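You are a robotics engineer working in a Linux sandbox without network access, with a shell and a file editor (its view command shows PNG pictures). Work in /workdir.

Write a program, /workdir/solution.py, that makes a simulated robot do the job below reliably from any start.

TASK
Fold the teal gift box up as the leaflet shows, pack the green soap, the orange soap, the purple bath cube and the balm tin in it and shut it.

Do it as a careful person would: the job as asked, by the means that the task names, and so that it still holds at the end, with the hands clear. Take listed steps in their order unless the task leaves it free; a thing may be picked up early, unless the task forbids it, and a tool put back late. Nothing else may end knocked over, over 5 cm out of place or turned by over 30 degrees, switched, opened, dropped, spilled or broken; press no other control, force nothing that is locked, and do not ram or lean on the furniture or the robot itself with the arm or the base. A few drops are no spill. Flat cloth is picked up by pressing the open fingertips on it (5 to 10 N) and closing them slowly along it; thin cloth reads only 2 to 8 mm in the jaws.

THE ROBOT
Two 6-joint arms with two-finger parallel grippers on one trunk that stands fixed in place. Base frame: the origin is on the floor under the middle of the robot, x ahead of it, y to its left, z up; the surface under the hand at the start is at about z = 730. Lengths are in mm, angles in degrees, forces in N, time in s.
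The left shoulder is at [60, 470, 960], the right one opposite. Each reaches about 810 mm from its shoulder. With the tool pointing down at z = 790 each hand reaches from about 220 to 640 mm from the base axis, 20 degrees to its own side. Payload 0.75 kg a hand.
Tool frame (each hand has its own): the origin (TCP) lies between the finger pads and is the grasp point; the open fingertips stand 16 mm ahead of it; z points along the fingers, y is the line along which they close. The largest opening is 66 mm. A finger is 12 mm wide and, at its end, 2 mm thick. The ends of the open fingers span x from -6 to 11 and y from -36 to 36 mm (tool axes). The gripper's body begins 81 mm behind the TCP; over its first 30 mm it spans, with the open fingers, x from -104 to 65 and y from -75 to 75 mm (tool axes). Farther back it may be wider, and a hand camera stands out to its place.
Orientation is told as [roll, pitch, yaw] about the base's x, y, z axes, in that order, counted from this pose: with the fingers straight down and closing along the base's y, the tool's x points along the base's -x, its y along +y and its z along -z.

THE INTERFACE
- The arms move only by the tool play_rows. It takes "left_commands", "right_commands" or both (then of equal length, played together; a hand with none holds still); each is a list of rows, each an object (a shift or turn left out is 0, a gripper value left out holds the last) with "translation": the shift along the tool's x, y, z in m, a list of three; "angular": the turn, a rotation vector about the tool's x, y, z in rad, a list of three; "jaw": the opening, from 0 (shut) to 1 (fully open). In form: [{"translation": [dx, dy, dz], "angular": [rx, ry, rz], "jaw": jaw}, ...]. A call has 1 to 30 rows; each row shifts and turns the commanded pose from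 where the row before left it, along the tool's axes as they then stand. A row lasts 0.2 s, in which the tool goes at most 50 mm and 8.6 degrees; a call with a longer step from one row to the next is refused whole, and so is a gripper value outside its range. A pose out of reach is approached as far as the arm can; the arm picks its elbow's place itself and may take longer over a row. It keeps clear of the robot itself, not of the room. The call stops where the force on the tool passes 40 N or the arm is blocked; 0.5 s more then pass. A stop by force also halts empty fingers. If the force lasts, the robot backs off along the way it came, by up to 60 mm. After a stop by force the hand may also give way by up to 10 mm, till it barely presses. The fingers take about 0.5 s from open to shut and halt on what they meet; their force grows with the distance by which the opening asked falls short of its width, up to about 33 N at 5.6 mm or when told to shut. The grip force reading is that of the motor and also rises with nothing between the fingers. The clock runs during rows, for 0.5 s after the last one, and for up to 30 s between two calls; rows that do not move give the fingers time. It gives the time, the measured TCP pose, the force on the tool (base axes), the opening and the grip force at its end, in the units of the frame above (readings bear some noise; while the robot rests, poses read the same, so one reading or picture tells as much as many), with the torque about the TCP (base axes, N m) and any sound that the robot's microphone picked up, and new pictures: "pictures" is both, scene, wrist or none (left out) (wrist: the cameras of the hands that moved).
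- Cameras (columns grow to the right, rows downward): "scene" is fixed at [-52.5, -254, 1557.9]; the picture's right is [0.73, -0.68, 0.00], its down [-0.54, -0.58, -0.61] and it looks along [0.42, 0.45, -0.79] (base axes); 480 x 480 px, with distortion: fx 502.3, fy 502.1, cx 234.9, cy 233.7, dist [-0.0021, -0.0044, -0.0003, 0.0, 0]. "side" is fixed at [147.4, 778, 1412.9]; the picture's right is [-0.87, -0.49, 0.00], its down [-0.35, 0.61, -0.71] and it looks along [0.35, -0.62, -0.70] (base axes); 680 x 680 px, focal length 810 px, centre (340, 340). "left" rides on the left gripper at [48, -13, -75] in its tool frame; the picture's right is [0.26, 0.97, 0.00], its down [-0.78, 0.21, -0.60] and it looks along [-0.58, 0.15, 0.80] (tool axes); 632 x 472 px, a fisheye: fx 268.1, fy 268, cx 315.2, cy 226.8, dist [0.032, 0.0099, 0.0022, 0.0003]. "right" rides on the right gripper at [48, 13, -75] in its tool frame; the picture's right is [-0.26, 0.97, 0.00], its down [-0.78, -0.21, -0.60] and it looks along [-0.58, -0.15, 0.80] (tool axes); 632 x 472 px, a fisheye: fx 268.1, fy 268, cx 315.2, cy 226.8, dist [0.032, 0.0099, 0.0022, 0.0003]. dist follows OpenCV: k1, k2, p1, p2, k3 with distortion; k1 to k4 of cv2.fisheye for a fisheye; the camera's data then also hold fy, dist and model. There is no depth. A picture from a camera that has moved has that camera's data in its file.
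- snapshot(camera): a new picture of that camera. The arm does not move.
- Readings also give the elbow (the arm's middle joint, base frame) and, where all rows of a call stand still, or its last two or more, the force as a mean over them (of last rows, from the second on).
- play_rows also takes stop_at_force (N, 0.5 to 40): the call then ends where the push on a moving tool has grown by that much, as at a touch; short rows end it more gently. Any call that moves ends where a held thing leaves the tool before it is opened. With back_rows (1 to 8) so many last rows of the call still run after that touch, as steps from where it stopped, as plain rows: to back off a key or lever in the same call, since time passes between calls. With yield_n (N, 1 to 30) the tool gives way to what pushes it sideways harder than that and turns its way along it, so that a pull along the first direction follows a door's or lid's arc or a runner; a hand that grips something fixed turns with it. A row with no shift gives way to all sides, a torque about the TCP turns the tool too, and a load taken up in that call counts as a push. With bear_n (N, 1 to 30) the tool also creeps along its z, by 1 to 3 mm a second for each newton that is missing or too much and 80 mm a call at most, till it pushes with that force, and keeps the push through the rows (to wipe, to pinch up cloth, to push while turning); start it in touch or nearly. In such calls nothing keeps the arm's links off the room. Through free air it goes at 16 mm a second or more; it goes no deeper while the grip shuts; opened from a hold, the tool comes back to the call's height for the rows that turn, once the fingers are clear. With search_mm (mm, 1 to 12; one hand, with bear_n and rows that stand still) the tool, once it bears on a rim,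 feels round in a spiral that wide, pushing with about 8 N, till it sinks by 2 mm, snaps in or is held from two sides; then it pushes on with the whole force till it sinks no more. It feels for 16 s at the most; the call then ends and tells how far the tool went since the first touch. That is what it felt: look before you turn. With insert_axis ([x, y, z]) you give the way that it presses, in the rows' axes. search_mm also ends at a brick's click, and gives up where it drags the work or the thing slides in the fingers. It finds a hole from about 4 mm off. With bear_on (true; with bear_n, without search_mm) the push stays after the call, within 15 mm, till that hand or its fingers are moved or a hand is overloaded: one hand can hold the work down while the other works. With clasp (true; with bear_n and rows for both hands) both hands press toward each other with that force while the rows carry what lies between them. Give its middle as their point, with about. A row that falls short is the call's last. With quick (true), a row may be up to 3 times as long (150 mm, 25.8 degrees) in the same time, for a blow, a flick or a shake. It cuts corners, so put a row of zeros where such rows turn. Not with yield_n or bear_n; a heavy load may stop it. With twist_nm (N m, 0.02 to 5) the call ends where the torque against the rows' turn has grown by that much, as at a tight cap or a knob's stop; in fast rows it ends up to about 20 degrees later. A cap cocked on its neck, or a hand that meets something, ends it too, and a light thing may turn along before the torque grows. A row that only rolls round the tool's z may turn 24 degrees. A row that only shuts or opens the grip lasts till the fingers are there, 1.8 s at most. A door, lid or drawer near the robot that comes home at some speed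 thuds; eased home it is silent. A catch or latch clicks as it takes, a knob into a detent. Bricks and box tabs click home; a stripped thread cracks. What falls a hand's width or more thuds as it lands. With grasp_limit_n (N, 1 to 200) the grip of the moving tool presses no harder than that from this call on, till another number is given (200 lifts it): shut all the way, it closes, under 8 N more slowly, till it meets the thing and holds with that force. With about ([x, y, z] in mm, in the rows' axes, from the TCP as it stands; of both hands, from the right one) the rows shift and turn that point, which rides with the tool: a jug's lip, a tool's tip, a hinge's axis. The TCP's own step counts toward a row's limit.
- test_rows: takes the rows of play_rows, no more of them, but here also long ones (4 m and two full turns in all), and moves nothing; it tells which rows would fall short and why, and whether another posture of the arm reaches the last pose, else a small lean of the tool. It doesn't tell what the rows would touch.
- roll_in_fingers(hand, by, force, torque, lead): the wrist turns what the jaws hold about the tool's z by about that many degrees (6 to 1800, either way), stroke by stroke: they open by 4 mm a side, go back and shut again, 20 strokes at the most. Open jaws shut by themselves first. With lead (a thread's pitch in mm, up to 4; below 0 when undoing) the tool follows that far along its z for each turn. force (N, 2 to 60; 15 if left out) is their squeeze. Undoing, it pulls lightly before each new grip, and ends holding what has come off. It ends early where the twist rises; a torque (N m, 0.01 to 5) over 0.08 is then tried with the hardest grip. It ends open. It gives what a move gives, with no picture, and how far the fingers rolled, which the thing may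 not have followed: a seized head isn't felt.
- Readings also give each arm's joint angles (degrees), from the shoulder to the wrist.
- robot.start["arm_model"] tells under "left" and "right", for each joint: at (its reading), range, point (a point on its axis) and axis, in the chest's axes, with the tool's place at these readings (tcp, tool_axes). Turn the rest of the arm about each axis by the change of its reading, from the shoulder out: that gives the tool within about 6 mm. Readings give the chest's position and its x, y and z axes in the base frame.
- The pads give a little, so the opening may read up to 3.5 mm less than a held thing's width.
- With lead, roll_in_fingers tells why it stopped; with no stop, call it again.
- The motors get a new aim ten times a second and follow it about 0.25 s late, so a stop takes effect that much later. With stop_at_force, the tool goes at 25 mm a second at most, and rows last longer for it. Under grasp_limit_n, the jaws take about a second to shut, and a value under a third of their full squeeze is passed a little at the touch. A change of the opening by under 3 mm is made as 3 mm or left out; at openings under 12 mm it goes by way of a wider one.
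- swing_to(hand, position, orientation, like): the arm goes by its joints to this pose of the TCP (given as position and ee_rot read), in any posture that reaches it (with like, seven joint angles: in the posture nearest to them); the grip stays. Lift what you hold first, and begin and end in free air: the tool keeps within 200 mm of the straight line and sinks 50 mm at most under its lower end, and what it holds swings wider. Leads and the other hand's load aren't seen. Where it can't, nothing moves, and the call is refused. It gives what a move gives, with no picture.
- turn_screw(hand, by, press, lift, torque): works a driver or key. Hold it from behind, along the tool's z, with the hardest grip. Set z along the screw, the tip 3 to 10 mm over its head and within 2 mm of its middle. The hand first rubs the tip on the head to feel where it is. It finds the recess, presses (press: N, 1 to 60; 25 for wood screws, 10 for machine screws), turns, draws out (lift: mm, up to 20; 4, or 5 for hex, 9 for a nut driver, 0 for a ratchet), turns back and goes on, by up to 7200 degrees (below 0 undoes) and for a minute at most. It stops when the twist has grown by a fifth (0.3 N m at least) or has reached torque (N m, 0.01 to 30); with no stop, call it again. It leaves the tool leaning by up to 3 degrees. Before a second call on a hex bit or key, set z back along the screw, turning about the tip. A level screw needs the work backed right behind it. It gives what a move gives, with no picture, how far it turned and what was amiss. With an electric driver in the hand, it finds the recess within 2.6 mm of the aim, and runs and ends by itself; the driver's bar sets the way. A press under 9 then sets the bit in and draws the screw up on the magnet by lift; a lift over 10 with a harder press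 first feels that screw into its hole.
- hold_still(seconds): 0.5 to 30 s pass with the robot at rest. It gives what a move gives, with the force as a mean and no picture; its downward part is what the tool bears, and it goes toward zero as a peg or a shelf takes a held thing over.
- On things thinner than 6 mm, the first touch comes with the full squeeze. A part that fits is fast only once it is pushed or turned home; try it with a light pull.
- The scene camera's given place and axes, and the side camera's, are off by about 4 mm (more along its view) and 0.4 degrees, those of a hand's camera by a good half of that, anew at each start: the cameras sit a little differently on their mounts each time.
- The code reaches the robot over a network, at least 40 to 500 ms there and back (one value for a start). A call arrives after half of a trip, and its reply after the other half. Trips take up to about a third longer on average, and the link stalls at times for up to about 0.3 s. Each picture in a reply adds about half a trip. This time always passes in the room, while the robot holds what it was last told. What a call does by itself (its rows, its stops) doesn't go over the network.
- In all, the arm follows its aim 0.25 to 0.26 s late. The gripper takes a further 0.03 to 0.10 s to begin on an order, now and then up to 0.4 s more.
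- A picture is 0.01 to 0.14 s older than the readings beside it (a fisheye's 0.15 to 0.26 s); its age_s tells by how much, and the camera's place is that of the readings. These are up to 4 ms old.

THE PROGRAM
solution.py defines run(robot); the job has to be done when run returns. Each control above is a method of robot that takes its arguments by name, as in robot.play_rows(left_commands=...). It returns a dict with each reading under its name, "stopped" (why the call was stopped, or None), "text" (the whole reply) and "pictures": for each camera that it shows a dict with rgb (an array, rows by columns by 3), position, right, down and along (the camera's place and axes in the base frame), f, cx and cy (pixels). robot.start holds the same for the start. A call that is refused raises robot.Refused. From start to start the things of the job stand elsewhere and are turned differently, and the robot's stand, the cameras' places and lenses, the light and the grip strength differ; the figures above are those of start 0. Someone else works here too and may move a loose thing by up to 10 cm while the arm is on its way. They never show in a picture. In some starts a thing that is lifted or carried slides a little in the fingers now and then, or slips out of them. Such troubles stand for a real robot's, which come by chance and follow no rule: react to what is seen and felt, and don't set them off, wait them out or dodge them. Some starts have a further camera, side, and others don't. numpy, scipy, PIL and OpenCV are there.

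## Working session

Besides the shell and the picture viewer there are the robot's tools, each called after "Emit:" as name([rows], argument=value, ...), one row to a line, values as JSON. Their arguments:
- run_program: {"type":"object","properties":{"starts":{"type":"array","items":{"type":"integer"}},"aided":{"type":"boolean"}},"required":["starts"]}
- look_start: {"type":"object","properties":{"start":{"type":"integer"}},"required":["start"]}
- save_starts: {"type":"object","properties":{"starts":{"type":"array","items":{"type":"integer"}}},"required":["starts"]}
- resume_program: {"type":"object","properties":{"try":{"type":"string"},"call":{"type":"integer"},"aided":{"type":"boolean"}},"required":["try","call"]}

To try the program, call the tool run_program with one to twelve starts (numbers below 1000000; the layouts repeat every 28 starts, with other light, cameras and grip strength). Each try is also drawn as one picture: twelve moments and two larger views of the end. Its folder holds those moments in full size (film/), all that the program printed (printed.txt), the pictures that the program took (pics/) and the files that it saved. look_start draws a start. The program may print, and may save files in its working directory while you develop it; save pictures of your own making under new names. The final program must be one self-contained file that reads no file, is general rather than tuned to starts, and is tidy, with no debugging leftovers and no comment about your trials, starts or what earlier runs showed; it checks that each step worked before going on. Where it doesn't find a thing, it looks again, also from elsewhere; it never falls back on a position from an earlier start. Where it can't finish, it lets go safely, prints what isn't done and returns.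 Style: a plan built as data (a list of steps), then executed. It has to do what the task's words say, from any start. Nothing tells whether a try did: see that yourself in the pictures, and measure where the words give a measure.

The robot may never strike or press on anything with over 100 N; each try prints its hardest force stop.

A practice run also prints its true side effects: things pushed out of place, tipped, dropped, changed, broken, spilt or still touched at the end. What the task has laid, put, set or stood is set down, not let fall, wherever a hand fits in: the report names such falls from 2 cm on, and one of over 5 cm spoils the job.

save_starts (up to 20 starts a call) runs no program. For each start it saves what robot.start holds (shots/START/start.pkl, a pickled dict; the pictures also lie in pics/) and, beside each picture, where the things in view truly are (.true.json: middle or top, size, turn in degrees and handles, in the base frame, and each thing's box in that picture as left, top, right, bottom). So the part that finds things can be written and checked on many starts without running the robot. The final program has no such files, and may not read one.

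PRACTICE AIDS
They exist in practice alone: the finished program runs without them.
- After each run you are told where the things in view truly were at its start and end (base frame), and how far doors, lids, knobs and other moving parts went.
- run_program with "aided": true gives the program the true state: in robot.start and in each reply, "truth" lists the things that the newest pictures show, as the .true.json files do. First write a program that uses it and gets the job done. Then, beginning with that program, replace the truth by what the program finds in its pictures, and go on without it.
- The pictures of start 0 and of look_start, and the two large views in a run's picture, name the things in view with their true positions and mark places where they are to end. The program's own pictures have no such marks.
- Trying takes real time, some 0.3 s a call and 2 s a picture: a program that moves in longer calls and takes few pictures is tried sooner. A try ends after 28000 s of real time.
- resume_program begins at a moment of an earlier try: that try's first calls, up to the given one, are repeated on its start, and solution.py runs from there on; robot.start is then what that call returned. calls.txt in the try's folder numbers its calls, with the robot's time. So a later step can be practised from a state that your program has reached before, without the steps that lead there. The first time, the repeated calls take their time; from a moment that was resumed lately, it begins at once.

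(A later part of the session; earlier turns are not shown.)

Emit:
run_program(starts=[1,2,3,4,5,6,7,8,13,25], aided=true)

```text
start 1: the program ran to its end; ended at 193 s after 97 calls; force stops 0; side effects: gift box is still touched; picture: runs/043_start1/film.png
truly, at the start (base frame, mm): teal gift box middle [393.0, 296.0, 731.0], turned -23.0 degrees; green soap middle [302.0, -111.0, 747.0], turned 78.0 degrees; teal gift box inside top [394.0, 297.0, 732.0], turned -23.0 degrees; orange soap middle [407.0, -52.0, 747.0], turned 71.0 degrees; purple bath cube middle [326.0, -28.0, 747.0], turned 80.0 degrees; balm tin middle [383.0, -134.0, 747.0], turned 74.0 degrees; teal gift box wall top middle [348.0, 189.0, 731.0], turned to 0.0 degrees (shut 90.0, open 0.0); teal gift box front wall middle [360.0, 216.0, 731.0], turned to -0.0 degrees (shut 90.0, open 0.0); teal gift box inner wall middle [337.0, 162.0, 731.0], turned to 0.0 degrees (shut 90.0, open 0.0); teal gift box right front ear middle [468.0, 171.0, 731.0], turned to -0.0 degrees (shut 90.0, open 0.0); bamboo soap board middle [355.0, -81.0, 734.0], turned 74.0 degrees; teal gift box left front ear middle [251.0, 262.0, 731.0], turned to -0.0 degrees (shut 90.0, open 0.0); teal gift box right side middle [502.0, 250.0, 731.0], turned to -0.0 degrees (shut 90.0, open 0.0); teal gift box left side middle [284.0, 342.0, 731.0], turned to -0.0 degrees (shut 90.0, open 0.0); teal gift box back wall middle [427.0, 376.0, 731.0], turned to -0.0 degrees (shut 90.0, open 0.0); teal gift box right back ear middle [535.0, 330.0, 731.0], turned to 0.0 degrees (shut 90.0, open 0.0)
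truly, at the end (base frame, mm): teal gift box middle [358.0, 335.0, 1090.0], turned 154.0 degrees; green soap middle [302.0, -111.0, 747.0], turned 78.0 degrees; teal gift box inside top [359.0, 333.0, 1091.0], turned 154.0 degrees; orange soap middle [407.0, -52.0, 747.0], turned 71.0 degrees; purple bath cube middle [326.0, -28.0, 747.0], turned 80.0 degrees; balm tin middle [383.0, -134.0, 747.0], turned 74.0 degrees; teal gift box left side middle [412.0, 307.0, 993.0], turned to 31.4 degrees (shut 90.0, open 0.0); teal gift box left front ear middle [456.0, 382.0, 996.0], turned to 1.2 degrees (shut 90.0, open 0.0); teal gift box left back ear middle [369.0, 233.0, 990.0], turned to 0.7 degrees (shut 90.0, open 0.0); teal gift box front wall middle [402.0, 410.0, 1093.0], turned to -0.3 degrees (shut 90.0, open 0.0); teal gift box back wall middle [315.0, 260.0, 1087.0], turned to -0.3 degrees (shut 90.0, open 0.0); teal gift box wall top middle [416.0, 435.0, 1094.0], turned to 0.3 degrees (shut 90.0, open 0.0); teal gift box inner wall middle [431.0, 460.0, 1095.0], turned to 0.1 degrees (shut 90.0, open 0.0); teal gift box right side middle [344.0, 340.0, 1188.0], turned to 81.4 degrees (shut 90.0, open 0.0); teal gift box left lid wing middle [312.0, 166.0, 987.0], turned to 1.4 degrees (shut 90.0, open 0.0); teal gift box lid middle [273.0, 188.0, 1084.0], turned to -0.1 degrees (shut 90.0, open 0.0)
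truly, parts that move: teal gift box wall top turns from 90 (shut) to 0 (open) degrees: 0 at the start, 0 to 0.3 on the way, 0.3 at the end; teal gift box front wall turns from 90 (shut) to 0 (open) degrees: -0 at the start, -0.3 to 0.9 on the way, -0.3 at the end; teal gift box inner wall turns from 90 (shut) to 0 (open) degrees: 0 at the start, -0.1 to 0.2 on the way, 0.1 at the end; teal gift box right front ear turns from 90 (shut) to 0 (open) degrees: -0 at the start, -3.6 to -0 on the way, -1.1 at the end; teal gift box left front ear turns from 90 (shut) to 0 (open) degrees: -0 at the start, -0 to 1.3 on the way, 1.2 at the end; teal gift box right side turns from 90 (shut) to 0 (open) degrees: -0 at the start, -0 to 140.8 on the way, 81.4 at the end; teal gift box left side turns from 90 (shut) to 0 (open) degrees: -0 at the start, -0 to 52.1 on the way, 31.4 at the end; teal gift box back wall turns from 90 (shut) to 0 (open) degrees: -0 at the start, -1.5 to 3.8 on the way, -0.3 at the end
stand up the left side: the box isn't found
stand up the left side: the box isn't found
Not done: stand up the left side; turn in three ears; turn in the last ear; roll the front wall over and lock it; stand up the right lid wing; stand up the left lid wing; stand up the lid flap; raise the back wall; pack the balm tin; pack the purple bath cube; pack the orange soap; pack the green soap; shut the lid

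start 2: the program ran to its end; ended at 1085 s after 588 calls; force stops 0; side effects: none; picture: runs/043_start2/film.png
truly, at the start (base frame, mm): teal gift box middle [374.0, 193.0, 731.0], turned 17.0 degrees; green soap middle [288.0, -146.0, 747.0], turned 74.0 degrees; teal gift box inside top [374.0, 194.0, 732.0], turned 17.0 degrees; orange soap middle [396.0, -94.0, 747.0], turned 67.0 degrees; purple bath cube middle [317.0, -65.0, 747.0], turned 76.0 degrees; balm tin middle [367.0, -175.0, 747.0], turned 70.0 degrees; bamboo soap board middle [342.0, -120.0, 734.0], turned 70.0 degrees; teal gift box left front ear middle [287.0, 76.0, 731.0], turned to -0.0 degrees (shut 90.0, open 0.0); teal gift box left side middle [261.0, 159.0, 731.0], turned to -0.0 degrees (shut 90.0, open 0.0); teal gift box front wall middle [400.0, 110.0, 731.0], turned to -0.0 degrees (shut 90.0, open 0.0); teal gift box wall top middle [408.0, 82.0, 731.0], turned to 0.0 degrees (shut 90.0, open 0.0); teal gift box inner wall middle [417.0, 55.0, 731.0], turned to 0.0 degrees (shut 90.0, open 0.0); teal gift box left back ear middle [237.0, 241.0, 731.0], turned to 0.0 degrees (shut 90.0, open 0.0); teal gift box back wall middle [349.0, 276.0, 731.0], turned to -0.0 degrees (shut 90.0, open 0.0); teal gift box right front ear middle [512.0, 145.0, 731.0], turned to -0.0 degrees (shut 90.0, open 0.0); teal gift box right side middle [487.0, 228.0, 731.0], turned to -0.0 degrees (shut 90.0, open 0.0)
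truly, at the end (base frame, mm): teal gift box middle [335.0, 222.0, 731.0], turned -4.0 degrees; green soap middle [288.0, -146.0, 747.0], turned 74.0 degrees; teal gift box inside top [335.0, 224.0, 732.0], turned -4.0 degrees; orange soap middle [396.0, -94.0, 747.0], turned 67.0 degrees; purple bath cube middle [317.0, -65.0, 747.0], turned 76.0 degrees; balm tin middle [367.0, -175.0, 747.0], turned 70.0 degrees; teal gift box right side middle [443.0, 214.0, 752.0], turned to 50.2 degrees (shut 90.0, open 0.0); teal gift box right front ear middle [416.0, 157.0, 770.0], turned to 86.4 degrees (shut 90.0, open 0.0); teal gift box right back ear middle [425.0, 275.0, 770.0], turned to 85.3 degrees (shut 90.0, open 0.0); teal gift box inner wall middle [330.0, 156.0, 801.0], turned to 73.7 degrees (shut 90.0, open 0.0); teal gift box wall top middle [328.0, 137.0, 781.0], turned to 2.3 degrees (shut 90.0, open 0.0); teal gift box front wall middle [329.0, 150.0, 755.0], turned to 62.3 degrees (shut 90.0, open 0.0); teal gift box back wall middle [341.0, 309.0, 731.0], turned to -0.0 degrees (shut 90.0, open 0.0); teal gift box left front ear middle [263.0, 169.0, 763.0], turned to 87.2 degrees (shut 90.0, open 0.0); teal gift box left back ear middle [272.0, 286.0, 762.0], turned to 86.3 degrees (shut 90.0, open 0.0); teal gift box right lid wing middle [455.0, 387.0, 731.0], turned to 0.8 degrees (shut 90.0, open 0.0)
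truly, parts that move: teal gift box left front ear turns from 90 (shut) to 0 (open) degrees: -0 at the start, -15 to 149.2 on the way, 87.2 at the end; teal gift box left side turns from 90 (shut) to 0 (open) degrees: -0 at the start, -0 to 148.2 on the way, 79.8 at the end; teal gift box front wall turns from 90 (shut) to 0 (open) degrees: -0 at the start, -3.1 to 109.3 on the way, 62.3 at the end; teal gift box wall top turns from 90 (shut) to 0 (open) degrees: 0 at the start, -3.8 to 11.7 on the way, 2.3 at the end; teal gift box inner wall turns from 90 (shut) to 0 (open) degrees: 0 at the start, 0 to 125.7 on the way, 73.7 at the end; teal gift box left back ear turns from 90 (shut) to 0 (open) degrees: 0 at the start, -15.4 to 151 on the way, 86.3 at the end; teal gift box back wall turns from 90 (shut) to 0 (open) degrees: -0 at the start, -1.3 to 3.6 on the way, -0 at the end; teal gift box right front ear turns from 90 (shut) to 0 (open) degrees: -0 at the start, -6.4 to 147.7 on the way, 86.4 at the end
roll the front wall over and lock it: the inner wall wasn't caught
roll the front wall over and lock it: the right hand is held off its place
roll the front wall over and lock it: the left hand is held off its place
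roll the front wall over and lock it: the inner wall wasn't caught
roll the front wall over and lock it: the box doesn't stay where it is put
roll the front wall over and lock it: the box doesn't stay where it is put
erve
    self.search_angle(picture, camera, panel)
    ~~~~~~~~~~~~~~~~~^^^^^^^^^^^^^^^^^^^^^^^^
  File "solution.py", line 547, in search_angle
    self.x[i] = angles[np.argmax(scores)]
                       ~~~~~~~~~^^^^^^^^
    return _wrapfunc(a, 'argmax', axis=axis, out=out, **kwds)
    return _wrapit(obj, method, *args, **kwds)
    result = getattr(arr, method)(*args, **kwds)
ValueError: attempt to get argmax of an empty sequence

start 3: the program ran to its end; ended at 1771 s after 853 calls; force stops 1, the hardest at 40 N; side effects: none; picture: runs/043_start3/film.png
truly, at the start (base frame, mm): teal gift box middle [521.0, 242.0, 731.0], turned -36.0 degrees; green soap middle [391.0, -132.0, 747.0], turned 86.0 degrees; teal gift box inside top [522.0, 243.0, 732.0], turned -36.0 degrees; orange soap middle [486.0, -58.0, 747.0], turned 79.0 degrees; purple bath cube middle [403.0, -47.0, 747.0], turned 88.0 degrees; balm tin middle [475.0, -143.0, 747.0], turned 82.0 degrees; bamboo soap board middle [439.0, -95.0, 734.0], turned 82.0 degrees; teal gift box inner wall middle [435.0, 125.0, 731.0], turned to 0.0 degrees (shut 90.0, open 0.0); teal gift box left front ear middle [375.0, 242.0, 731.0], turned to -0.0 degrees (shut 90.0, open 0.0); teal gift box wall top middle [453.0, 148.0, 731.0], turned to 0.0 degrees (shut 90.0, open 0.0); teal gift box front wall middle [470.0, 172.0, 731.0], turned to -0.0 degrees (shut 90.0, open 0.0); teal gift box left side middle [426.0, 312.0, 731.0], turned to -0.0 degrees (shut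 90.0, open 0.0); teal gift box right front ear middle [565.0, 103.0, 731.0], turned to -0.0 degrees (shut 90.0, open 0.0); teal gift box left back ear middle [477.0, 381.0, 731.0], turned to 0.0 degrees (shut 90.0, open 0.0); teal gift box right side middle [616.0, 172.0, 731.0], turned to -0.0 degrees (shut 90.0, open 0.0); teal gift box back wall middle [572.0, 312.0, 731.0], turned to -0.0 degrees (shut 90.0, open 0.0)
truly, at the end (base frame, mm): teal gift box middle [329.0, 37.0, 731.0], turned -78.0 degrees; green soap middle [305.0, 64.0, 741.0], turned -167.0 degrees; teal gift box inside top [330.0, 37.0, 732.0], turned -78.0 degrees; orange soap middle [311.0, -3.0, 741.0], turned 11.0 degrees; purple bath cube middle [354.0, 80.0, 741.0], turned -166.0 degrees; balm tin middle [354.0, 4.0, 741.0], turned 42.0 degrees; teal gift box lid flap middle [437.0, 59.0, 889.0], turned to 56.0 degrees (shut 90.0, open 0.0); teal gift box lid middle [441.0, 60.0, 818.0], turned to 42.1 degrees (shut 90.0, open 0.0); teal gift box left lid wing middle [420.0, 165.0, 821.0], turned to -0.2 degrees (shut 90.0, open 0.0); teal gift box wall top middle [272.0, 25.0, 785.0], turned to 92.1 degrees (shut 90.0, open 0.0); teal gift box right lid wing middle [441.0, -31.0, 825.0], turned to 86.7 degrees (shut 90.0, open 0.0); teal gift box left side middle [310.0, 126.0, 758.0], turned to 89.7 degrees (shut 90.0, open 0.0); teal gift box left back ear middle [373.0, 109.0, 758.0], turned to 88.2 degrees (shut 90.0, open 0.0); teal gift box inner wall middle [275.0, 25.0, 758.0], turned to 87.1 degrees (shut 90.0, open 0.0); teal gift box front wall middle [270.0, 24.0, 758.0], turned to 89.5 degrees (shut 90.0, open 0.0); bamboo soap board middle [424.0, -133.0, 734.0], turned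 98.0 degrees
truly, parts that move: teal gift box inner wall turns from 90 (shut) to 0 (open) degrees: 0 at the start, 0 to 137.9 on the way, 87.1 at the end; teal gift box left front ear turns from 90 (shut) to 0 (open) degrees: -0 at the start, -11.8 to 151.2 on the way, 89.6 at the end; teal gift box wall top turns from 90 (shut) to 0 (open) degrees: 0 at the start, -2.1 to 93.2 on the way, 92.1 at the end; teal gift box front wall turns from 90 (shut) to 0 (open) degrees: -0 at the start, -5.5 to 90.5 on the way, 89.5 at the end; teal gift box left side turns from 90 (shut) to 0 (open) degrees: -0 at the start, -0 to 146.6 on the way, 89.7 at the end; teal gift box right front ear turns from 90 (shut) to 0 (open) degrees: -0 at the start, -10.2 to 147.5 on the way, 89.6 at the end; teal gift box left back ear turns from 90 (shut) to 0 (open) degrees: 0 at the start, -12.1 to 150.6 on the way, 88.2 at the end; teal gift box right side turns from 90 (shut) to 0 (open) degrees: -0 at the start, -0 to 145.8 on the way, 89.8 at the end
pack the balm tin: the balm tin isn't in the jaws
shut the lid: the box isn't found
shut the lid: a pose is out of the left arm's reach
shut the lid: the box isn't found
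Not done: shut the lid

start 4: the program ran to its end; ended at 1798 s after 810 calls; force stops 0; side effects: none; picture: runs/043_start4/film.png
truly, at the start (base frame, mm): teal gift box middle [492.0, 203.0, 731.0], turned -32.0 degrees; green soap middle [445.0, -151.0, 747.0], turned 15.0 degrees; teal gift box inside top [493.0, 204.0, 732.0], turned -32.0 degrees; orange soap middle [545.0, -216.0, 747.0], turned 8.0 degrees; purple bath cube middle [529.0, -134.0, 747.0], turned 17.0 degrees; balm tin middle [461.0, -233.0, 747.0], turned 11.0 degrees; teal gift box wall top middle [432.0, 104.0, 731.0], turned to 0.0 degrees (shut 90.0, open 0.0); teal gift box inner wall middle [416.0, 80.0, 731.0], turned to 0.0 degrees (shut 90.0, open 0.0); teal gift box front wall middle [447.0, 129.0, 731.0], turned to -0.0 degrees (shut 90.0, open 0.0); teal gift box left front ear middle [347.0, 191.0, 731.0], turned to -0.0 degrees (shut 90.0, open 0.0); teal gift box left side middle [392.0, 265.0, 731.0], turned to -0.0 degrees (shut 90.0, open 0.0); teal gift box right front ear middle [547.0, 68.0, 731.0], turned to -0.0 degrees (shut 90.0, open 0.0); teal gift box right side middle [593.0, 141.0, 731.0], turned to -0.0 degrees (shut 90.0, open 0.0); teal gift box back wall middle [538.0, 277.0, 731.0], turned to -0.0 degrees (shut 90.0, open 0.0); teal gift box left back ear middle [437.0, 338.0, 731.0], turned to 0.0 degrees (shut 90.0, open 0.0); teal gift box right back ear middle [638.0, 215.0, 731.0], turned to 0.0 degrees (shut 90.0, open 0.0)
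truly, at the end (base frame, mm): teal gift box middle [332.0, 117.0, 731.0], turned 1.0 degrees; green soap middle [444.0, -151.0, 747.0], turned 15.0 degrees; teal gift box inside top [332.0, 118.0, 732.0], turned 1.0 degrees; orange soap middle [364.0, 93.0, 741.0], turned 90.0 degrees; purple bath cube middle [291.0, 156.0, 741.0], turned -6.0 degrees; balm tin middle [362.0, 150.0, 741.0], turned 73.0 degrees; teal gift box right lid wing middle [419.0, 258.0, 812.0], turned to 86.8 degrees (shut 90.0, open 0.0); teal gift box wall top middle [332.0, 60.0, 785.0], turned to 89.6 degrees (shut 90.0, open 0.0); teal gift box right back ear middle [394.0, 176.0, 758.0], turned to 87.7 degrees (shut 90.0, open 0.0); teal gift box right side middle [423.0, 118.0, 758.0], turned to 89.4 degrees (shut 90.0, open 0.0); teal gift box lid flap middle [330.0, 314.0, 851.0], turned to 46.9 degrees (shut 90.0, open 0.0); teal gift box lid middle [331.0, 267.0, 794.0], turned to 4.1 degrees (shut 90.0, open 0.0); teal gift box right front ear middle [394.0, 60.0, 758.0], turned to 89.6 degrees (shut 90.0, open 0.0); teal gift box inner wall middle [332.0, 63.0, 758.0], turned to 89.7 degrees (shut 90.0, open 0.0); teal gift box back wall middle [331.0, 200.0, 746.0], turned to 32.9 degrees (shut 90.0, open 0.0); teal gift box front wall middle [332.0, 57.0, 758.0], turned to 89.5 degrees (shut 90.0, open 0.0)
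truly, parts that move: teal gift box wall top turns from 90 (shut) to 0 (open) degrees: 0 at the start, -2.5 to 90.6 on the way, 89.6 at the end; teal gift box inner wall turns from 90 (shut) to 0 (open) degrees: 0 at the start, 0 to 137.8 on the way, 89.7 at the end; teal gift box front wall turns from 90 (shut) to 0 (open) degrees: -0 at the start, -3.8 to 90.5 on the way, 89.5 at the end; teal gift box left front ear turns from 90 (shut) to 0 (open) degrees: -0 at the start, -17.7 to 150.1 on the way, 89.6 at the end; teal gift box left side turns from 90 (shut) to 0 (open) degrees: -0 at the start, -0 to 145.7 on the way, 89.2 at the end; teal gift box right front ear turns from 90 (shut) to 0 (open) degrees: -0 at the start, -10 to 145.3 on the way, 89.6 at the end; teal gift box right side turns from 90 (shut) to 0 (open) degrees: -0 at the start, -0 to 145.7 on the way, 89.4 at the end; teal gift box back wall turns from 90 (shut) to 0 (open) degrees: -0 at the start, -3.9 to 34 on the way, 32.9 at the end
turn in three ears: the left hand is held off its place
pack the purple bath cube: the purple bath cube has slipped out
pack the green soap: the green soap isn't found
pack the green soap: the green soap isn't found
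pack the green soap: the green soap isn't found
pack the green soap: the green soap isn't found
pack the green soap: the green soap isn't found
pack the green soap: the green soap isn't found
pack the green soap: the green soap isn't found
Not done: pack the green soap; shut the lid

start 5: the program ran to its end; ended at 1762 s after 920 calls; force stops 0; side effects: none; picture: runs/043_start5/film.png
truly, at the start (base frame, mm): teal gift box middle [371.0, 217.0, 731.0], turned 169.0 degrees; green soap middle [381.0, -214.0, 747.0], turned 107.0 degrees; teal gift box inside top [371.0, 216.0, 732.0], turned 169.0 degrees; orange soap middle [443.0, -111.0, 747.0], turned 100.0 degrees; purple bath cube middle [361.0, -130.0, 747.0], turned 109.0 degrees; balm tin middle [462.0, -195.0, 747.0], turned 103.0 degrees; bamboo soap board middle [412.0, -163.0, 734.0], turned 103.0 degrees; teal gift box back wall middle [355.0, 132.0, 731.0], turned to -0.0 degrees (shut 90.0, open 0.0); teal gift box lid middle [339.0, 51.0, 731.0], turned to -0.0 degrees (shut 90.0, open 0.0); teal gift box right back ear middle [239.0, 155.0, 731.0], turned to 0.0 degrees (shut 90.0, open 0.0); teal gift box right lid wing middle [233.0, 68.0, 731.0], turned to 0.0 degrees (shut 90.0, open 0.0); teal gift box right side middle [255.0, 240.0, 731.0], turned to -0.0 degrees (shut 90.0, open 0.0); teal gift box left back ear middle [470.0, 110.0, 731.0], turned to 0.0 degrees (shut 90.0, open 0.0); teal gift box lid flap middle [323.0, -27.0, 731.0], turned to -0.0 degrees (shut 90.0, open 0.0); teal gift box left lid wing middle [444.0, 27.0, 731.0], turned to 0.0 degrees (shut 90.0, open 0.0); teal gift box left side middle [487.0, 194.0, 731.0], turned to -0.0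 degrees (shut 90.0, open 0.0)
truly, at the end (base frame, mm): teal gift box middle [322.0, 37.0, 731.0], turned -67.0 degrees; green soap middle [290.0, 56.0, 741.0], turned -152.0 degrees; teal gift box inside top [323.0, 37.0, 732.0], turned -67.0 degrees; orange soap middle [310.0, -2.0, 741.0], turned -160.0 degrees; purple bath cube middle [332.0, 76.0, 741.0], turned -148.0 degrees; balm tin middle [355.0, 2.0, 741.0], turned 79.0 degrees; teal gift box lid flap middle [381.0, 62.0, 902.0], turned to 22.4 degrees (shut 90.0, open 0.0); teal gift box left lid wing middle [358.0, 169.0, 831.0], turned to -1.1 degrees (shut 90.0, open 0.0); teal gift box lid middle [401.0, 71.0, 827.0], turned to 49.8 degrees (shut 90.0, open 0.0); bamboo soap board middle [412.0, -162.0, 734.0], turned 103.0 degrees; teal gift box left back ear middle [351.0, 117.0, 758.0], turned to 88.1 degrees (shut 90.0, open 0.0); teal gift box left side middle [286.0, 121.0, 758.0], turned to 89.2 degrees (shut 90.0, open 0.0); teal gift box right lid wing middle [417.0, -18.0, 827.0], turned to 88.0 degrees (shut 90.0, open 0.0); teal gift box back wall middle [393.0, 68.0, 752.0], turned to 49.6 degrees (shut 90.0, open 0.0); teal gift box right side middle [358.0, -47.0, 758.0], turned to 89.2 degrees (shut 90.0, open 0.0); teal gift box right front ear middle [294.0, -43.0, 758.0], turned to 89.6 degrees (shut 90.0, open 0.0)
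truly, parts that move: teal gift box back wall turns from 90 (shut) to 0 (open) degrees: -0 at the start, -2.8 to 89.3 on the way, 49.6 at the end; teal gift box lid turns from 90 (shut) to 0 (open) degrees: -0 at the start, -6.2 to 90.1 on the way, 49.8 at the end; teal gift box right back ear turns from 90 (shut) to 0 (open) degrees: 0 at the start, -10.1 to 149.8 on the way, 87.7 at the end; teal gift box right lid wing turns from 90 (shut) to 0 (open) degrees: 0 at the start, 0 to 154.4 on the way, 88 at the end; teal gift box right side turns from 90 (shut) to 0 (open) degrees: -0 at the start, -0 to 145.7 on the way, 89.2 at the end; teal gift box left back ear turns from 90 (shut) to 0 (open) degrees: 0 at the start, -5.2 to 150.4 on the way, 88.1 at the end; teal gift box lid flap turns from 90 (shut) to 0 (open) degrees: -0 at the start, -0 to 102.2 on the way, 22.4 at the end; teal gift box left lid wing turns from 90 (shut) to 0 (open) degrees: 0 at the start, -1.1 to 0.5 on the way, -1.1 at the end
roll the front wall over and lock it: the left hand is held off its place
pack the green soap: a finger has landed on the green soap
pack the green soap: the green soap isn't where it was
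shut the lid: the box isn't found
shut the lid: the box isn't found
Not done: shut the lid

start 6: the program ran to its end; ended at 7 s after 3 calls; force stops 0; side effects: none; picture: runs/043_start6/film.png
truly, at the start (base frame, mm): teal gift box middle [325.0, 149.0, 731.0], turned -97.0 degrees; green soap middle [378.0, -237.0, 747.0], turned -139.0 degrees; teal gift box inside top [327.0, 149.0, 732.0], turned -97.0 degrees; orange soap middle [259.0, -222.0, 747.0], turned -146.0 degrees; purple bath cube middle [309.0, -289.0, 747.0], turned -137.0 degrees; balm tin middle [327.0, -170.0, 747.0], turned -143.0 degrees; teal gift box right side middle [310.0, 32.0, 731.0], turned to -0.0 degrees (shut 90.0, open 0.0); teal gift box right back ear middle [395.0, 21.0, 731.0], turned to 0.0 degrees (shut 90.0, open 0.0); teal gift box back wall middle [411.0, 138.0, 731.0], turned to -0.0 degrees (shut 90.0, open 0.0); teal gift box right front ear middle [224.0, 43.0, 731.0], turned to -0.0 degrees (shut 90.0, open 0.0); teal gift box right lid wing middle [483.0, 20.0, 731.0], turned to 0.0 degrees (shut 90.0, open 0.0); teal gift box front wall middle [239.0, 160.0, 731.0], turned to -0.0 degrees (shut 90.0, open 0.0); teal gift box lid middle [494.0, 127.0, 731.0], turned to -0.0 degrees (shut 90.0, open 0.0); teal gift box wall top middle [210.0, 164.0, 731.0], turned to -0.0 degrees (shut 90.0, open 0.0); teal gift box inner wall middle [182.0, 167.0, 731.0], turned to -0.0 degrees (shut 90.0, open 0.0); teal gift box left side middle [341.0, 266.0, 731.0], turned to -0.0 degrees (shut 90.0, open 0.0)
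truly, at the end (base frame, mm): teal gift box middle [325.0, 149.0, 731.0], turned -97.0 degrees; green soap middle [378.0, -237.0, 747.0], turned -139.0 degrees; teal gift box inside top [327.0, 149.0, 732.0], turned -97.0 degrees; orange soap middle [259.0, -222.0, 747.0], turned -146.0 degrees; purple bath cube middle [309.0, -289.0, 747.0], turned -137.0 degrees; balm tin middle [327.0, -170.0, 747.0], turned -143.0 degrees; bamboo soap board middle [318.0, -229.0, 734.0], turned -143.0 degrees; teal gift box left side middle [341.0, 266.0, 731.0], turned to -0.0 degrees (shut 90.0, open 0.0); teal gift box left front ear middle [255.0, 277.0, 731.0], turned to -0.0 degrees (shut 90.0, open 0.0); teal gift box left back ear middle [426.0, 254.0, 731.0], turned to 0.0 degrees (shut 90.0, open 0.0); teal gift box left lid wing middle [511.0, 233.0, 731.0], turned to 0.0 degrees (shut 90.0, open 0.0); small yellow t-shirt middle [607.0, 529.0, 758.0], its own corners (two of the hem, then the upper outer ends) [[544.0, 547.0, 732.0], [573.0, 460.0, 732.0], [603.0, 433.0, 731.0], [563.0, 611.0, 731.0]], the middle of its top edge [707.0, 508.0, 732.0], 20% lying open; teal gift box front wall middle [239.0, 160.0, 731.0], turned to -0.0 degrees (shut 90.0, open 0.0); teal gift box wall top middle [210.0, 164.0, 731.0], turned to -0.0 degrees (shut 90.0, open 0.0); teal gift box back wall middle [411.0, 138.0, 731.0], turned to -0.0 degrees (shut 90.0, open 0.0); teal gift box inner wall middle [182.0, 167.0, 731.0], turned to -0.0 degrees (shut 90.0, open 0.0)
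truly, parts that move: teal gift box right side turns from 90 (shut) to 0 (open) degrees: -0 at the start, -0 to -0 on the way, -0 at the end; teal gift box right back ear turns from 90 (shut) to 0 (open) degrees: 0 at the start, 0 to 0 on the way, 0 at the end; teal gift box back wall turns from 90 (shut) to 0 (open) degrees: -0 at the start, -0 to -0 on the way, -0 at the end; teal gift box right front ear turns from 90 (shut) to 0 (open) degrees: -0 at the start, -0 to -0 on the way, -0 at the end; teal gift box right lid wing turns from 90 (shut) to 0 (open) degrees: 0 at the start, 0 to 0 on the way, 0 at the end; teal gift box front wall turns from 90 (shut) to 0 (open) degrees: -0 at the start, -0 to -0 on the way, -0 at the end; teal gift box lid turns from 90 (shut) to 0 (open) degrees: -0 at the start, -0 to -0 on the way, -0 at the end; teal gift box wall top turns from 90 (shut) to 0 (open) degrees: -0 at the start, -0 to -0 on the way, -0 at the end
 1857, in execute
    finished = carry_out(rig, *step)
  File "solution.py", line 1842, in carry_out
    stroke(rig, *arguments)
    ~~~~~~^^^^^^^^^^^^^^^^^
  File "solution.py", line 1968, in wrapped
    try: stroke(rig, *a)
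         ~~~~~~^^^^^^^^^
  File "solution.py", line 1171, in survey
    views = rig.fixed_views()
  File "solution.py", line 846, in fixed_views
    pictures = [Picture(self.call("snapshot", camera=name)["pictures"][name]) for name in self.fixed_cameras]
                        ~~~~~~~~~^^^^^^^^^^^^^^^^^^^^^^^^^
  File "solution.py", line 1926, in call
    if l.get('pictures'): s.take(l); s.shot = list(l['pictures'].values())[0]
                          ~~~~~~^^^
  File "solution.py", line 1916, in take
    elif 'centre' in t: s.fresh[t['name']] = (t['centre'], t['yaw'], t['tilt'])
                                                           ~^^^^^^^
KeyError: 'yaw'

start 7: the program ran to its end; ended at 7 s after 3 calls; force stops 0; side effects: none; picture: runs/043_start7/film.png
truly, at the start (base frame, mm): teal gift box middle [418.0, 128.0, 731.0], turned -15.0 degrees; green soap middle [402.0, -349.0, 747.0], turned 126.0 degrees; teal gift box inside top [419.0, 130.0, 732.0], turned -15.0 degrees; orange soap middle [428.0, -232.0, 747.0], turned 119.0 degrees; purple bath cube middle [357.0, -276.0, 747.0], turned 128.0 degrees; balm tin middle [473.0, -305.0, 747.0], turned 122.0 degrees; bamboo soap board middle [415.0, -291.0, 734.0], turned 122.0 degrees; teal gift box left front ear middle [283.0, 74.0, 731.0], turned to -0.0 degrees (shut 90.0, open 0.0); teal gift box wall top middle [389.0, 16.0, 731.0], turned to 0.0 degrees (shut 90.0, open 0.0); teal gift box inner wall middle [382.0, -12.0, 731.0], turned to 0.0 degrees (shut 90.0, open 0.0); teal gift box front wall middle [396.0, 44.0, 731.0], turned to -0.0 degrees (shut 90.0, open 0.0); teal gift box left side middle [304.0, 158.0, 731.0], turned to -0.0 degrees (shut 90.0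, open 0.0); teal gift box left back ear middle [326.0, 241.0, 731.0], turned to 0.0 degrees (shut 90.0, open 0.0); teal gift box right front ear middle [510.0, 15.0, 731.0], turned to -0.0 degrees (shut 90.0, open 0.0); teal gift box back wall middle [440.0, 212.0, 731.0], turned to -0.0 degrees (shut 90.0, open 0.0); teal gift box right side middle [533.0, 99.0, 731.0], turned to -0.0 degrees (shut 90.0, open 0.0)
truly, at the end (base frame, mm): teal gift box middle [418.0, 128.0, 731.0], turned -15.0 degrees; green soap middle [402.0, -349.0, 747.0], turned 126.0 degrees; teal gift box inside top [419.0, 130.0, 732.0], turned -15.0 degrees; orange soap middle [428.0, -232.0, 747.0], turned 119.0 degrees; purple bath cube middle [357.0, -276.0, 747.0], turned 128.0 degrees; balm tin middle [473.0, -305.0, 747.0], turned 122.0 degrees; bamboo soap board middle [415.0, -291.0, 734.0], turned 122.0 degrees; teal gift box left lid wing middle [358.0, 323.0, 731.0], turned to 0.0 degrees (shut 90.0, open 0.0); teal gift box lid flap middle [481.0, 369.0, 731.0], turned to -0.0 degrees (shut 90.0, open 0.0); teal gift box lid middle [461.0, 293.0, 731.0], turned to -0.0 degrees (shut 90.0, open 0.0); teal gift box left back ear middle [326.0, 241.0, 731.0], turned to 0.0 degrees (shut 90.0, open 0.0); teal gift box back wall middle [440.0, 212.0, 731.0], turned to -0.0 degrees (shut 90.0, open 0.0); teal gift box left side middle [304.0, 158.0, 731.0], turned to -0.0 degrees (shut 90.0, open 0.0); teal gift box inner wall middle [382.0, -12.0, 731.0], turned to 0.0 degrees (shut 90.0, open 0.0); teal gift box right lid wing middle [566.0, 269.0, 731.0], turned to 0.0 degrees (shut 90.0, open 0.0); small yellow t-shirt middle [657.0, 479.0, 758.0], its own corners (two of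 the hem, then the upper outer ends) [[594.0, 497.0, 732.0], [623.0, 410.0, 732.0], [653.0, 383.0, 731.0], [613.0, 561.0, 731.0]], the middle of its top edge [757.0, 458.0, 732.0], 20% lying open
truly, parts that move: teal gift box left front ear turns from 90 (shut) to 0 (open) degrees: -0 at the start, -0 to -0 on the way, -0 at the end; teal gift box wall top turns from 90 (shut) to 0 (open) degrees: 0 at the start, 0 to 0 on the way, 0 at the end; teal gift box inner wall turns from 90 (shut) to 0 (open) degrees: 0 at the start, 0 to 0 on the way, 0 at the end; teal gift box front wall turns from 90 (shut) to 0 (open) degrees: -0 at the start, -0 to -0 on the way, -0 at the end; teal gift box left side turns from 90 (shut) to 0 (open) degrees: -0 at the start, -0 to -0 on the way, -0 at the end; teal gift box left back ear turns from 90 (shut) to 0 (open) degrees: 0 at the start, 0 to 0 on the way, 0 at the end; teal gift box right front ear turns from 90 (shut) to 0 (open) degrees: -0 at the start, -0 to -0 on the way, -0 at the end; teal gift box back wall turns from 90 (shut) to 0 (open) degrees: -0 at the start, -0 to -0 on the way, -0 at the end
 1857, in execute
    finished = carry_out(rig, *step)
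  File "solution.py", line 1842, in carry_out
    stroke(rig, *arguments)
    ~~~~~~^^^^^^^^^^^^^^^^^
  File "solution.py", line 1968, in wrapped
    try: stroke(rig, *a)
         ~~~~~~^^^^^^^^^
  File "solution.py", line 1171, in survey
    views = rig.fixed_views()
  File "solution.py", line 846, in fixed_views
    pictures = [Picture(self.call("snapshot", camera=name)["pictures"][name]) for name in self.fixed_cameras]
                        ~~~~~~~~~^^^^^^^^^^^^^^^^^^^^^^^^^
  File "solution.py", line 1926, in call
    if l.get('pictures'): s.take(l); s.shot = list(l['pictures'].values())[0]
                          ~~~~~~^^^
  File "solution.py", line 1916, in take
    elif 'centre' in t: s.fresh[t['name']] = (t['centre'], t['yaw'], t['tilt'])
                                                           ~^^^^^^^
KeyError: 'yaw'

start 8: the program ran to its end; ended at 678 s after 349 calls; force stops 0; side effects: none; picture: runs/043_start8/film.png
truly, at the start (base frame, mm): teal gift box middle [330.0, 149.0, 731.0], turned -102.0 degrees; green soap middle [440.0, -185.0, 747.0], turned 167.0 degrees; teal gift box inside top [331.0, 148.0, 732.0], turned -102.0 degrees; orange soap middle [382.0, -80.0, 747.0], turned 160.0 degrees; purple bath cube middle [358.0, -161.0, 747.0], turned 169.0 degrees; balm tin middle [464.0, -105.0, 747.0], turned 163.0 degrees; teal gift box back wall middle [415.0, 131.0, 731.0], turned to -0.0 degrees (shut 90.0, open 0.0); teal gift box left back ear middle [439.0, 246.0, 731.0], turned to 0.0 degrees (shut 90.0, open 0.0); teal gift box left side middle [355.0, 264.0, 731.0], turned to -0.0 degrees (shut 90.0, open 0.0); bamboo soap board middle [411.0, -133.0, 734.0], turned 163.0 degrees; teal gift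 box lid middle [496.0, 113.0, 731.0], turned to -0.0 degrees (shut 90.0, open 0.0); teal gift box front wall middle [245.0, 167.0, 731.0], turned to -0.0 degrees (shut 90.0, open 0.0); teal gift box left lid wing middle [522.0, 218.0, 731.0], turned to 0.0 degrees (shut 90.0, open 0.0); teal gift box left front ear middle [270.0, 282.0, 731.0], turned to -0.0 degrees (shut 90.0, open 0.0); teal gift box right back ear middle [390.0, 16.0, 731.0], turned to 0.0 degrees (shut 90.0, open 0.0); teal gift box right side middle [305.0, 33.0, 731.0], turned to -0.0 degrees (shut 90.0, open 0.0)
truly, at the end (base frame, mm): teal gift box middle [424.0, 177.0, 731.0], turned 0.0 degrees; green soap middle [440.0, -185.0, 747.0], turned 167.0 degrees; teal gift box inside top [424.0, 178.0, 732.0], turned 0.0 degrees; orange soap middle [382.0, -80.0, 747.0], turned 160.0 degrees; purple bath cube middle [358.0, -161.0, 747.0], turned 169.0 degrees; balm tin middle [464.0, -105.0, 747.0], turned 163.0 degrees; teal gift box right lid wing middle [530.0, 350.0, 731.0], turned to 0.7 degrees (shut 90.0, open 0.0); teal gift box lid middle [422.0, 346.0, 731.0], turned to 0.0 degrees (shut 90.0, open 0.0); teal gift box right back ear middle [486.0, 235.0, 758.0], turned to 87.6 degrees (shut 90.0, open 0.0); teal gift box lid flap middle [422.0, 425.0, 731.0], turned to 1.0 degrees (shut 90.0, open 0.0); teal gift box back wall middle [423.0, 263.0, 731.0], turned to -0.0 degrees (shut 90.0, open 0.0); teal gift box right side middle [515.0, 177.0, 758.0], turned to 89.5 degrees (shut 90.0, open 0.0); teal gift box left back ear middle [361.0, 235.0, 758.0], turned to 87.0 degrees (shut 90.0, open 0.0); teal gift box left lid wing middle [315.0, 349.0, 731.0], turned to 1.1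 degrees (shut 90.0, open 0.0); teal gift box right front ear middle [486.0, 120.0, 758.0], turned to 89.6 degrees (shut 90.0, open 0.0); small yellow t-shirt middle [657.0, 579.0, 758.0], its own corners (two of the hem, then the upper outer ends) [[594.0, 597.0, 732.0], [623.0, 510.0, 732.0], [653.0, 483.0, 731.0], [613.0, 661.0, 731.0]], the middle of its top edge [757.0, 558.0, 732.0], 20% lying open
truly, parts that move: teal gift box back wall turns from 90 (shut) to 0 (open) degrees: -0 at the start, -2.4 to 2.2 on the way, -0 at the end; teal gift box left back ear turns from 90 (shut) to 0 (open) degrees: 0 at the start, -11 to 150.6 on the way, 87 at the end; teal gift box left side turns from 90 (shut) to 0 (open) degrees: -0 at the start, -0 to 146.1 on the way, 89.3 at the end; teal gift box lid turns from 90 (shut) to 0 (open) degrees: -0 at the start, -1.4 to 0.4 on the way, 0 at the end; teal gift box front wall turns from 90 (shut) to 0 (open) degrees: -0 at the start, -6.5 to 90.5 on the way, 89.5 at the end; teal gift box left lid wing turns from 90 (shut) to 0 (open) degrees: 0 at the start, 0 to 1.4 on the way, 1.1 at the end; teal gift box left front ear turns from 90 (shut) to 0 (open) degrees: -0 at the start, -10.8 to 147.8 on the way, 89.6 at the end; teal gift box right back ear turns from 90 (shut) to 0 (open) degrees: 0 at the start, -7.3 to 151.5 on the way, 87.6 at the end
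nd) and hand == LEFT and not rig.arms[RIGHT].push.any():
           ~~~~~~~~^^^^^^
  File "solution.py", line 1945, in look
    arm, w = s.arms[hand], s.world; picture = s.picture(hand); before = w.x[:3].copy()
                                              ~~~~~~~~~^^^^^^
  File "solution.py", line 1939, in picture
    p = Rig.picture(s, hand); a = s.arms[hand]
  File "solution.py", line 836, in picture
    picture = Picture(self.call("snapshot", camera=hand)["pictures"][hand])
                      ~~~~~~~~~^^^^^^^^^^^^^^^^^^^^^^^^^
  File "solution.py", line 1926, in call
    if l.get('pictures'): s.take(l); s.shot = list(l['pictures'].values())[0]
                          ~~~~~~^^^
  File "solution.py", line 1916, in take
    elif 'centre' in t: s.fresh[t['name']] = (t['centre'], t['yaw'], t['tilt'])
                                                           ~^^^^^^^
KeyError: 'yaw'

start 13: the program ran to its end; ended at 1906 s after 954 calls; force stops 1, the hardest at 42 N; side effects: none; picture: runs/043_start13/film.png
truly, at the start (base frame, mm): teal gift box middle [364.0, 239.0, 731.0], turned -70.0 degrees; green soap middle [417.0, -9.0, 747.0], turned -72.0 degrees; teal gift box inside top [365.0, 240.0, 732.0], turned -70.0 degrees; orange soap middle [357.0, -113.0, 747.0], turned -79.0 degrees; purple bath cube middle [438.0, -92.0, 747.0], turned -70.0 degrees; balm tin middle [336.0, -29.0, 747.0], turned -76.0 degrees; teal gift box right side middle [405.0, 129.0, 731.0], turned to -0.0 degrees (shut 90.0, open 0.0); teal gift box right front ear middle [324.0, 99.0, 731.0], turned to -0.0 degrees (shut 90.0, open 0.0); teal gift box front wall middle [283.0, 209.0, 731.0], turned to -0.0 degrees (shut 90.0, open 0.0);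 teal gift box right back ear middle [486.0, 159.0, 731.0], turned to 0.0 degrees (shut 90.0, open 0.0); bamboo soap board middle [387.0, -61.0, 734.0], turned -76.0 degrees; teal gift box wall top middle [256.0, 199.0, 731.0], turned to -0.0 degrees (shut 90.0, open 0.0); teal gift box back wall middle [446.0, 269.0, 731.0], turned to -0.0 degrees (shut 90.0, open 0.0); teal gift box inner wall middle [228.0, 189.0, 731.0], turned to -0.0 degrees (shut 90.0, open 0.0); teal gift box right lid wing middle [564.0, 199.0, 731.0], turned to 0.0 degrees (shut 90.0, open 0.0); teal gift box left side middle [323.0, 350.0, 731.0], turned to -0.0 degrees (shut 90.0, open 0.0)
truly, at the end (base frame, mm): teal gift box middle [335.0, 131.0, 731.0], turned 1.0 degrees; green soap middle [417.0, -9.0, 747.0], turned -72.0 degrees; teal gift box inside top [335.0, 132.0, 732.0], turned 1.0 degrees; orange soap middle [354.0, -108.0, 747.0], turned -77.0 degrees; purple bath cube middle [393.0, -70.0, 756.0], turned -23.0 degrees; balm tin middle [363.0, 163.0, 741.0], turned 100.0 degrees; teal gift box right lid wing middle [421.0, 268.0, 816.0], turned to 89.1 degrees (shut 90.0, open 0.0); teal gift box lid flap middle [333.0, 320.0, 858.0], turned to 48.8 degrees (shut 90.0, open 0.0); teal gift box wall top middle [335.0, 73.0, 785.0], turned to 90.6 degrees (shut 90.0, open 0.0); teal gift box right back ear middle [397.0, 189.0, 758.0], turned to 88.3 degrees (shut 90.0, open 0.0); teal gift box lid middle [334.0, 277.0, 799.0], turned to 5.0 degrees (shut 90.0, open 0.0); teal gift box right side middle [426.0, 132.0, 758.0], turned to 89.5 degrees (shut 90.0, open 0.0); teal gift box right front ear middle [397.0, 74.0, 758.0], turned to 89.6 degrees (shut 90.0, open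 0.0); teal gift box back wall middle [334.0, 212.0, 747.0], turned to 35.3 degrees (shut 90.0, open 0.0); teal gift box inner wall middle [335.0, 76.0, 758.0], turned to 88.7 degrees (shut 90.0, open 0.0); teal gift box front wall middle [335.0, 71.0, 758.0], turned to 89.5 degrees (shut 90.0, open 0.0)
truly, parts that move: teal gift box right side turns from 90 (shut) to 0 (open) degrees: -0 at the start, -0 to 143.5 on the way, 89.5 at the end; teal gift box right front ear turns from 90 (shut) to 0 (open) degrees: -0 at the start, -6.4 to 150.1 on the way, 89.6 at the end; teal gift box front wall turns from 90 (shut) to 0 (open) degrees: -0 at the start, -4.4 to 90.6 on the way, 89.5 at the end; teal gift box right back ear turns from 90 (shut) to 0 (open) degrees: 0 at the start, -6.4 to 150.9 on the way, 88.3 at the end; teal gift box wall top turns from 90 (shut) to 0 (open) degrees: -0 at the start, -2 to 91.5 on the way, 90.6 at the end; teal gift box back wall turns from 90 (shut) to 0 (open) degrees: -0 at the start, -2.1 to 35.5 on the way, 35.3 at the end; teal gift box inner wall turns from 90 (shut) to 0 (open) degrees: -0 at the start, -0 to 137.1 on the way, 88.7 at the end; teal gift box right lid wing turns from 90 (shut) to 0 (open) degrees: 0 at the start, 0 to 153.7 on the way, 89.1 at the end
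stand up the right side: the jaws didn't shut on the card
roll the front wall over and lock it: the inner wall wasn't caught
roll the front wall over and lock it: the left hand is held off its place
roll the front wall over and lock it: the right hand is held off its place
raise the back wall: the left hand is held off its place
pack the balm tin: the balm tin has slipped out
pack the balm tin: the left hand is held off its place
pack the purple bath cube: the purple bath cube has slipped out
pack the purple bath cube: the left hand is held off its place
pack the purple bath cube: a pose is out of the left arm's reach
pack the purple bath cube: a pose is out of the left arm's reach
pack the purple bath cube: the left hand is held off its place
pack the purple bath cube: the left hand is held off its place
pack the purple bath cube: the purple bath cube isn't in the jaws
Not done: pack the purple bath cube; pack the orange soap; pack the green soap; shut the lid

start 25: the program ran to its end; ended at 1398 s after 752 calls; force stops 0; side effects: none; picture: runs/043_start25/film.png
truly, at the start (base frame, mm): teal gift box middle [442.0, 369.0, 731.0], turned -10.0 degrees; green soap middle [360.0, -48.0, 747.0], turned 67.0 degrees; teal gift box inside top [442.0, 370.0, 732.0], turned -10.0 degrees; orange soap middle [473.0, -10.0, 747.0], turned 60.0 degrees; purple bath cube middle [399.0, 28.0, 747.0], turned 69.0 degrees; balm tin middle [434.0, -86.0, 747.0], turned 63.0 degrees; teal gift box wall top middle [422.0, 255.0, 731.0], turned to -0.0 degrees (shut 90.0, open 0.0); teal gift box front wall middle [427.0, 284.0, 731.0], turned to -0.0 degrees (shut 90.0, open 0.0); teal gift box inner wall middle [417.0, 226.0, 731.0], turned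 to 0.0 degrees (shut 90.0, open 0.0); teal gift box left front ear middle [311.0, 304.0, 731.0], turned to -0.0 degrees (shut 90.0, open 0.0); teal gift box left side middle [325.0, 390.0, 731.0], turned to -0.0 degrees (shut 90.0, open 0.0); teal gift box right front ear middle [543.0, 263.0, 731.0], turned to -0.0 degrees (shut 90.0, open 0.0); teal gift box right side middle [558.0, 349.0, 731.0], turned to -0.0 degrees (shut 90.0, open 0.0); teal gift box back wall middle [457.0, 454.0, 731.0], turned to -0.0 degrees (shut 90.0, open 0.0); teal gift box left back ear middle [341.0, 474.0, 731.0], turned to 0.0 degrees (shut 90.0, open 0.0); bamboo soap board middle [417.0, -29.0, 734.0], turned 63.0 degrees
truly, at the end (base frame, mm): teal gift box middle [341.0, 180.0, 731.0], turned 0.0 degrees; green soap middle [361.0, -57.0, 747.0], turned 68.0 degrees; teal gift box inside top [341.0, 182.0, 732.0], turned 0.0 degrees; orange soap middle [474.0, -16.0, 747.0], turned 61.0 degrees; purple bath cube middle [399.0, 15.0, 747.0], turned 77.0 degrees; balm tin middle [437.0, -93.0, 747.0], turned 64.0 degrees; teal gift box right lid wing middle [429.0, 315.0, 819.0], turned to 90.2 degrees (shut 90.0, open 0.0); teal gift box lid flap middle [342.0, 368.0, 859.0], turned to 54.3 degrees (shut 90.0, open 0.0); teal gift box wall top middle [341.0, 123.0, 785.0], turned to 88.6 degrees (shut 90.0, open 0.0); teal gift box right back ear middle [404.0, 239.0, 758.0], turned to 86.3 degrees (shut 90.0, open 0.0); teal gift box lid middle [342.0, 325.0, 801.0], turned to -1.8 degrees (shut 90.0, open 0.0); teal gift box right side middle [433.0, 180.0, 758.0], turned to 89.2 degrees (shut 90.0, open 0.0); teal gift box right front ear middle [403.0, 123.0, 758.0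], turned to 89.6 degrees (shut 90.0, open 0.0); teal gift box back wall middle [342.0, 261.0, 749.0], turned to 40.3 degrees (shut 90.0, open 0.0); teal gift box inner wall middle [341.0, 126.0, 759.0], turned to 90.6 degrees (shut 90.0, open 0.0); teal gift box left lid wing middle [255.0, 315.0, 819.0], turned to 90.2 degrees (shut 90.0, open 0.0)
truly, parts that move: teal gift box wall top turns from 90 (shut) to 0 (open) degrees: -0 at the start, -0.7 to 89.7 on the way, 88.6 at the end; teal gift box front wall turns from 90 (shut) to 0 (open) degrees: -0 at the start, -5.8 to 90.5 on the way, 89.5 at the end; teal gift box inner wall turns from 90 (shut) to 0 (open) degrees: 0 at the start, 0 to 133.2 on the way, 90.6 at the end; teal gift box left front ear turns from 90 (shut) to 0 (open) degrees: -0 at the start, -13.7 to 149.1 on the way, 89.6 at the end; teal gift box left side turns from 90 (shut) to 0 (open) degrees: -0 at the start, -0 to 147.5 on the way, 89.2 at the end; teal gift box right front ear turns from 90 (shut) to 0 (open) degrees: -0 at the start, -7.9 to 144.9 on the way, 89.6 at the end; teal gift box right side turns from 90 (shut) to 0 (open) degrees: -0 at the start, -0 to 144.7 on the way, 89.2 at the end; teal gift box back wall turns from 90 (shut) to 0 (open) degrees: -0 at the start, -1.7 to 40.6 on the way, 40.3 at the end
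pack the balm tin: neither arm can take the balm tin to the box
pack the balm tin: neither arm can take the balm tin to the box
pack the balm tin: neither arm can take the balm tin to the box
pack the balm tin: neither arm can take the balm tin to the box
pack the balm tin: neither arm can take the balm tin to the box
pack the balm tin: neither arm can take the balm tin to the box
pack the balm tin: neither arm can take the balm tin to the box
Not done: pack the balm tin; pack the purple bath cube; pack the orange soap; pack the green soap; shut the lid
```

```bash
cd /workdir; for d in runs/043_*; do echo $d $(stat -c %y $d/printed.txt | cut -c12-19) $(tail -1 $d/calls.txt); done; du -sh runs; df -h . | tail -1
```

```text
runs/043_start1 06:21:42 97 193.1 s snapshot
runs/043_start13 06:52:07 954 1905.3 s snapshot
runs/043_start2 06:37:55 588 1085.4 s snapshot
runs/043_start25 06:45:34 752 1398.4 s snapshot
runs/043_start3 06:50:30 853 1770.2 s snapshot
runs/043_start4 06:50:41 810 1797.4 s snapshot
runs/043_start5 06:51:36 920 1761.8 s snapshot
runs/043_start6 06:18:37 3 7.2 s snapshot
runs/043_start7 06:18:13 3 6.5 s snapshot
runs/043_start8 06:31:33 349 677.4 s snapshot
1.8G	runs
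/dev/vda        252G  3.4G   78G   5% /
```

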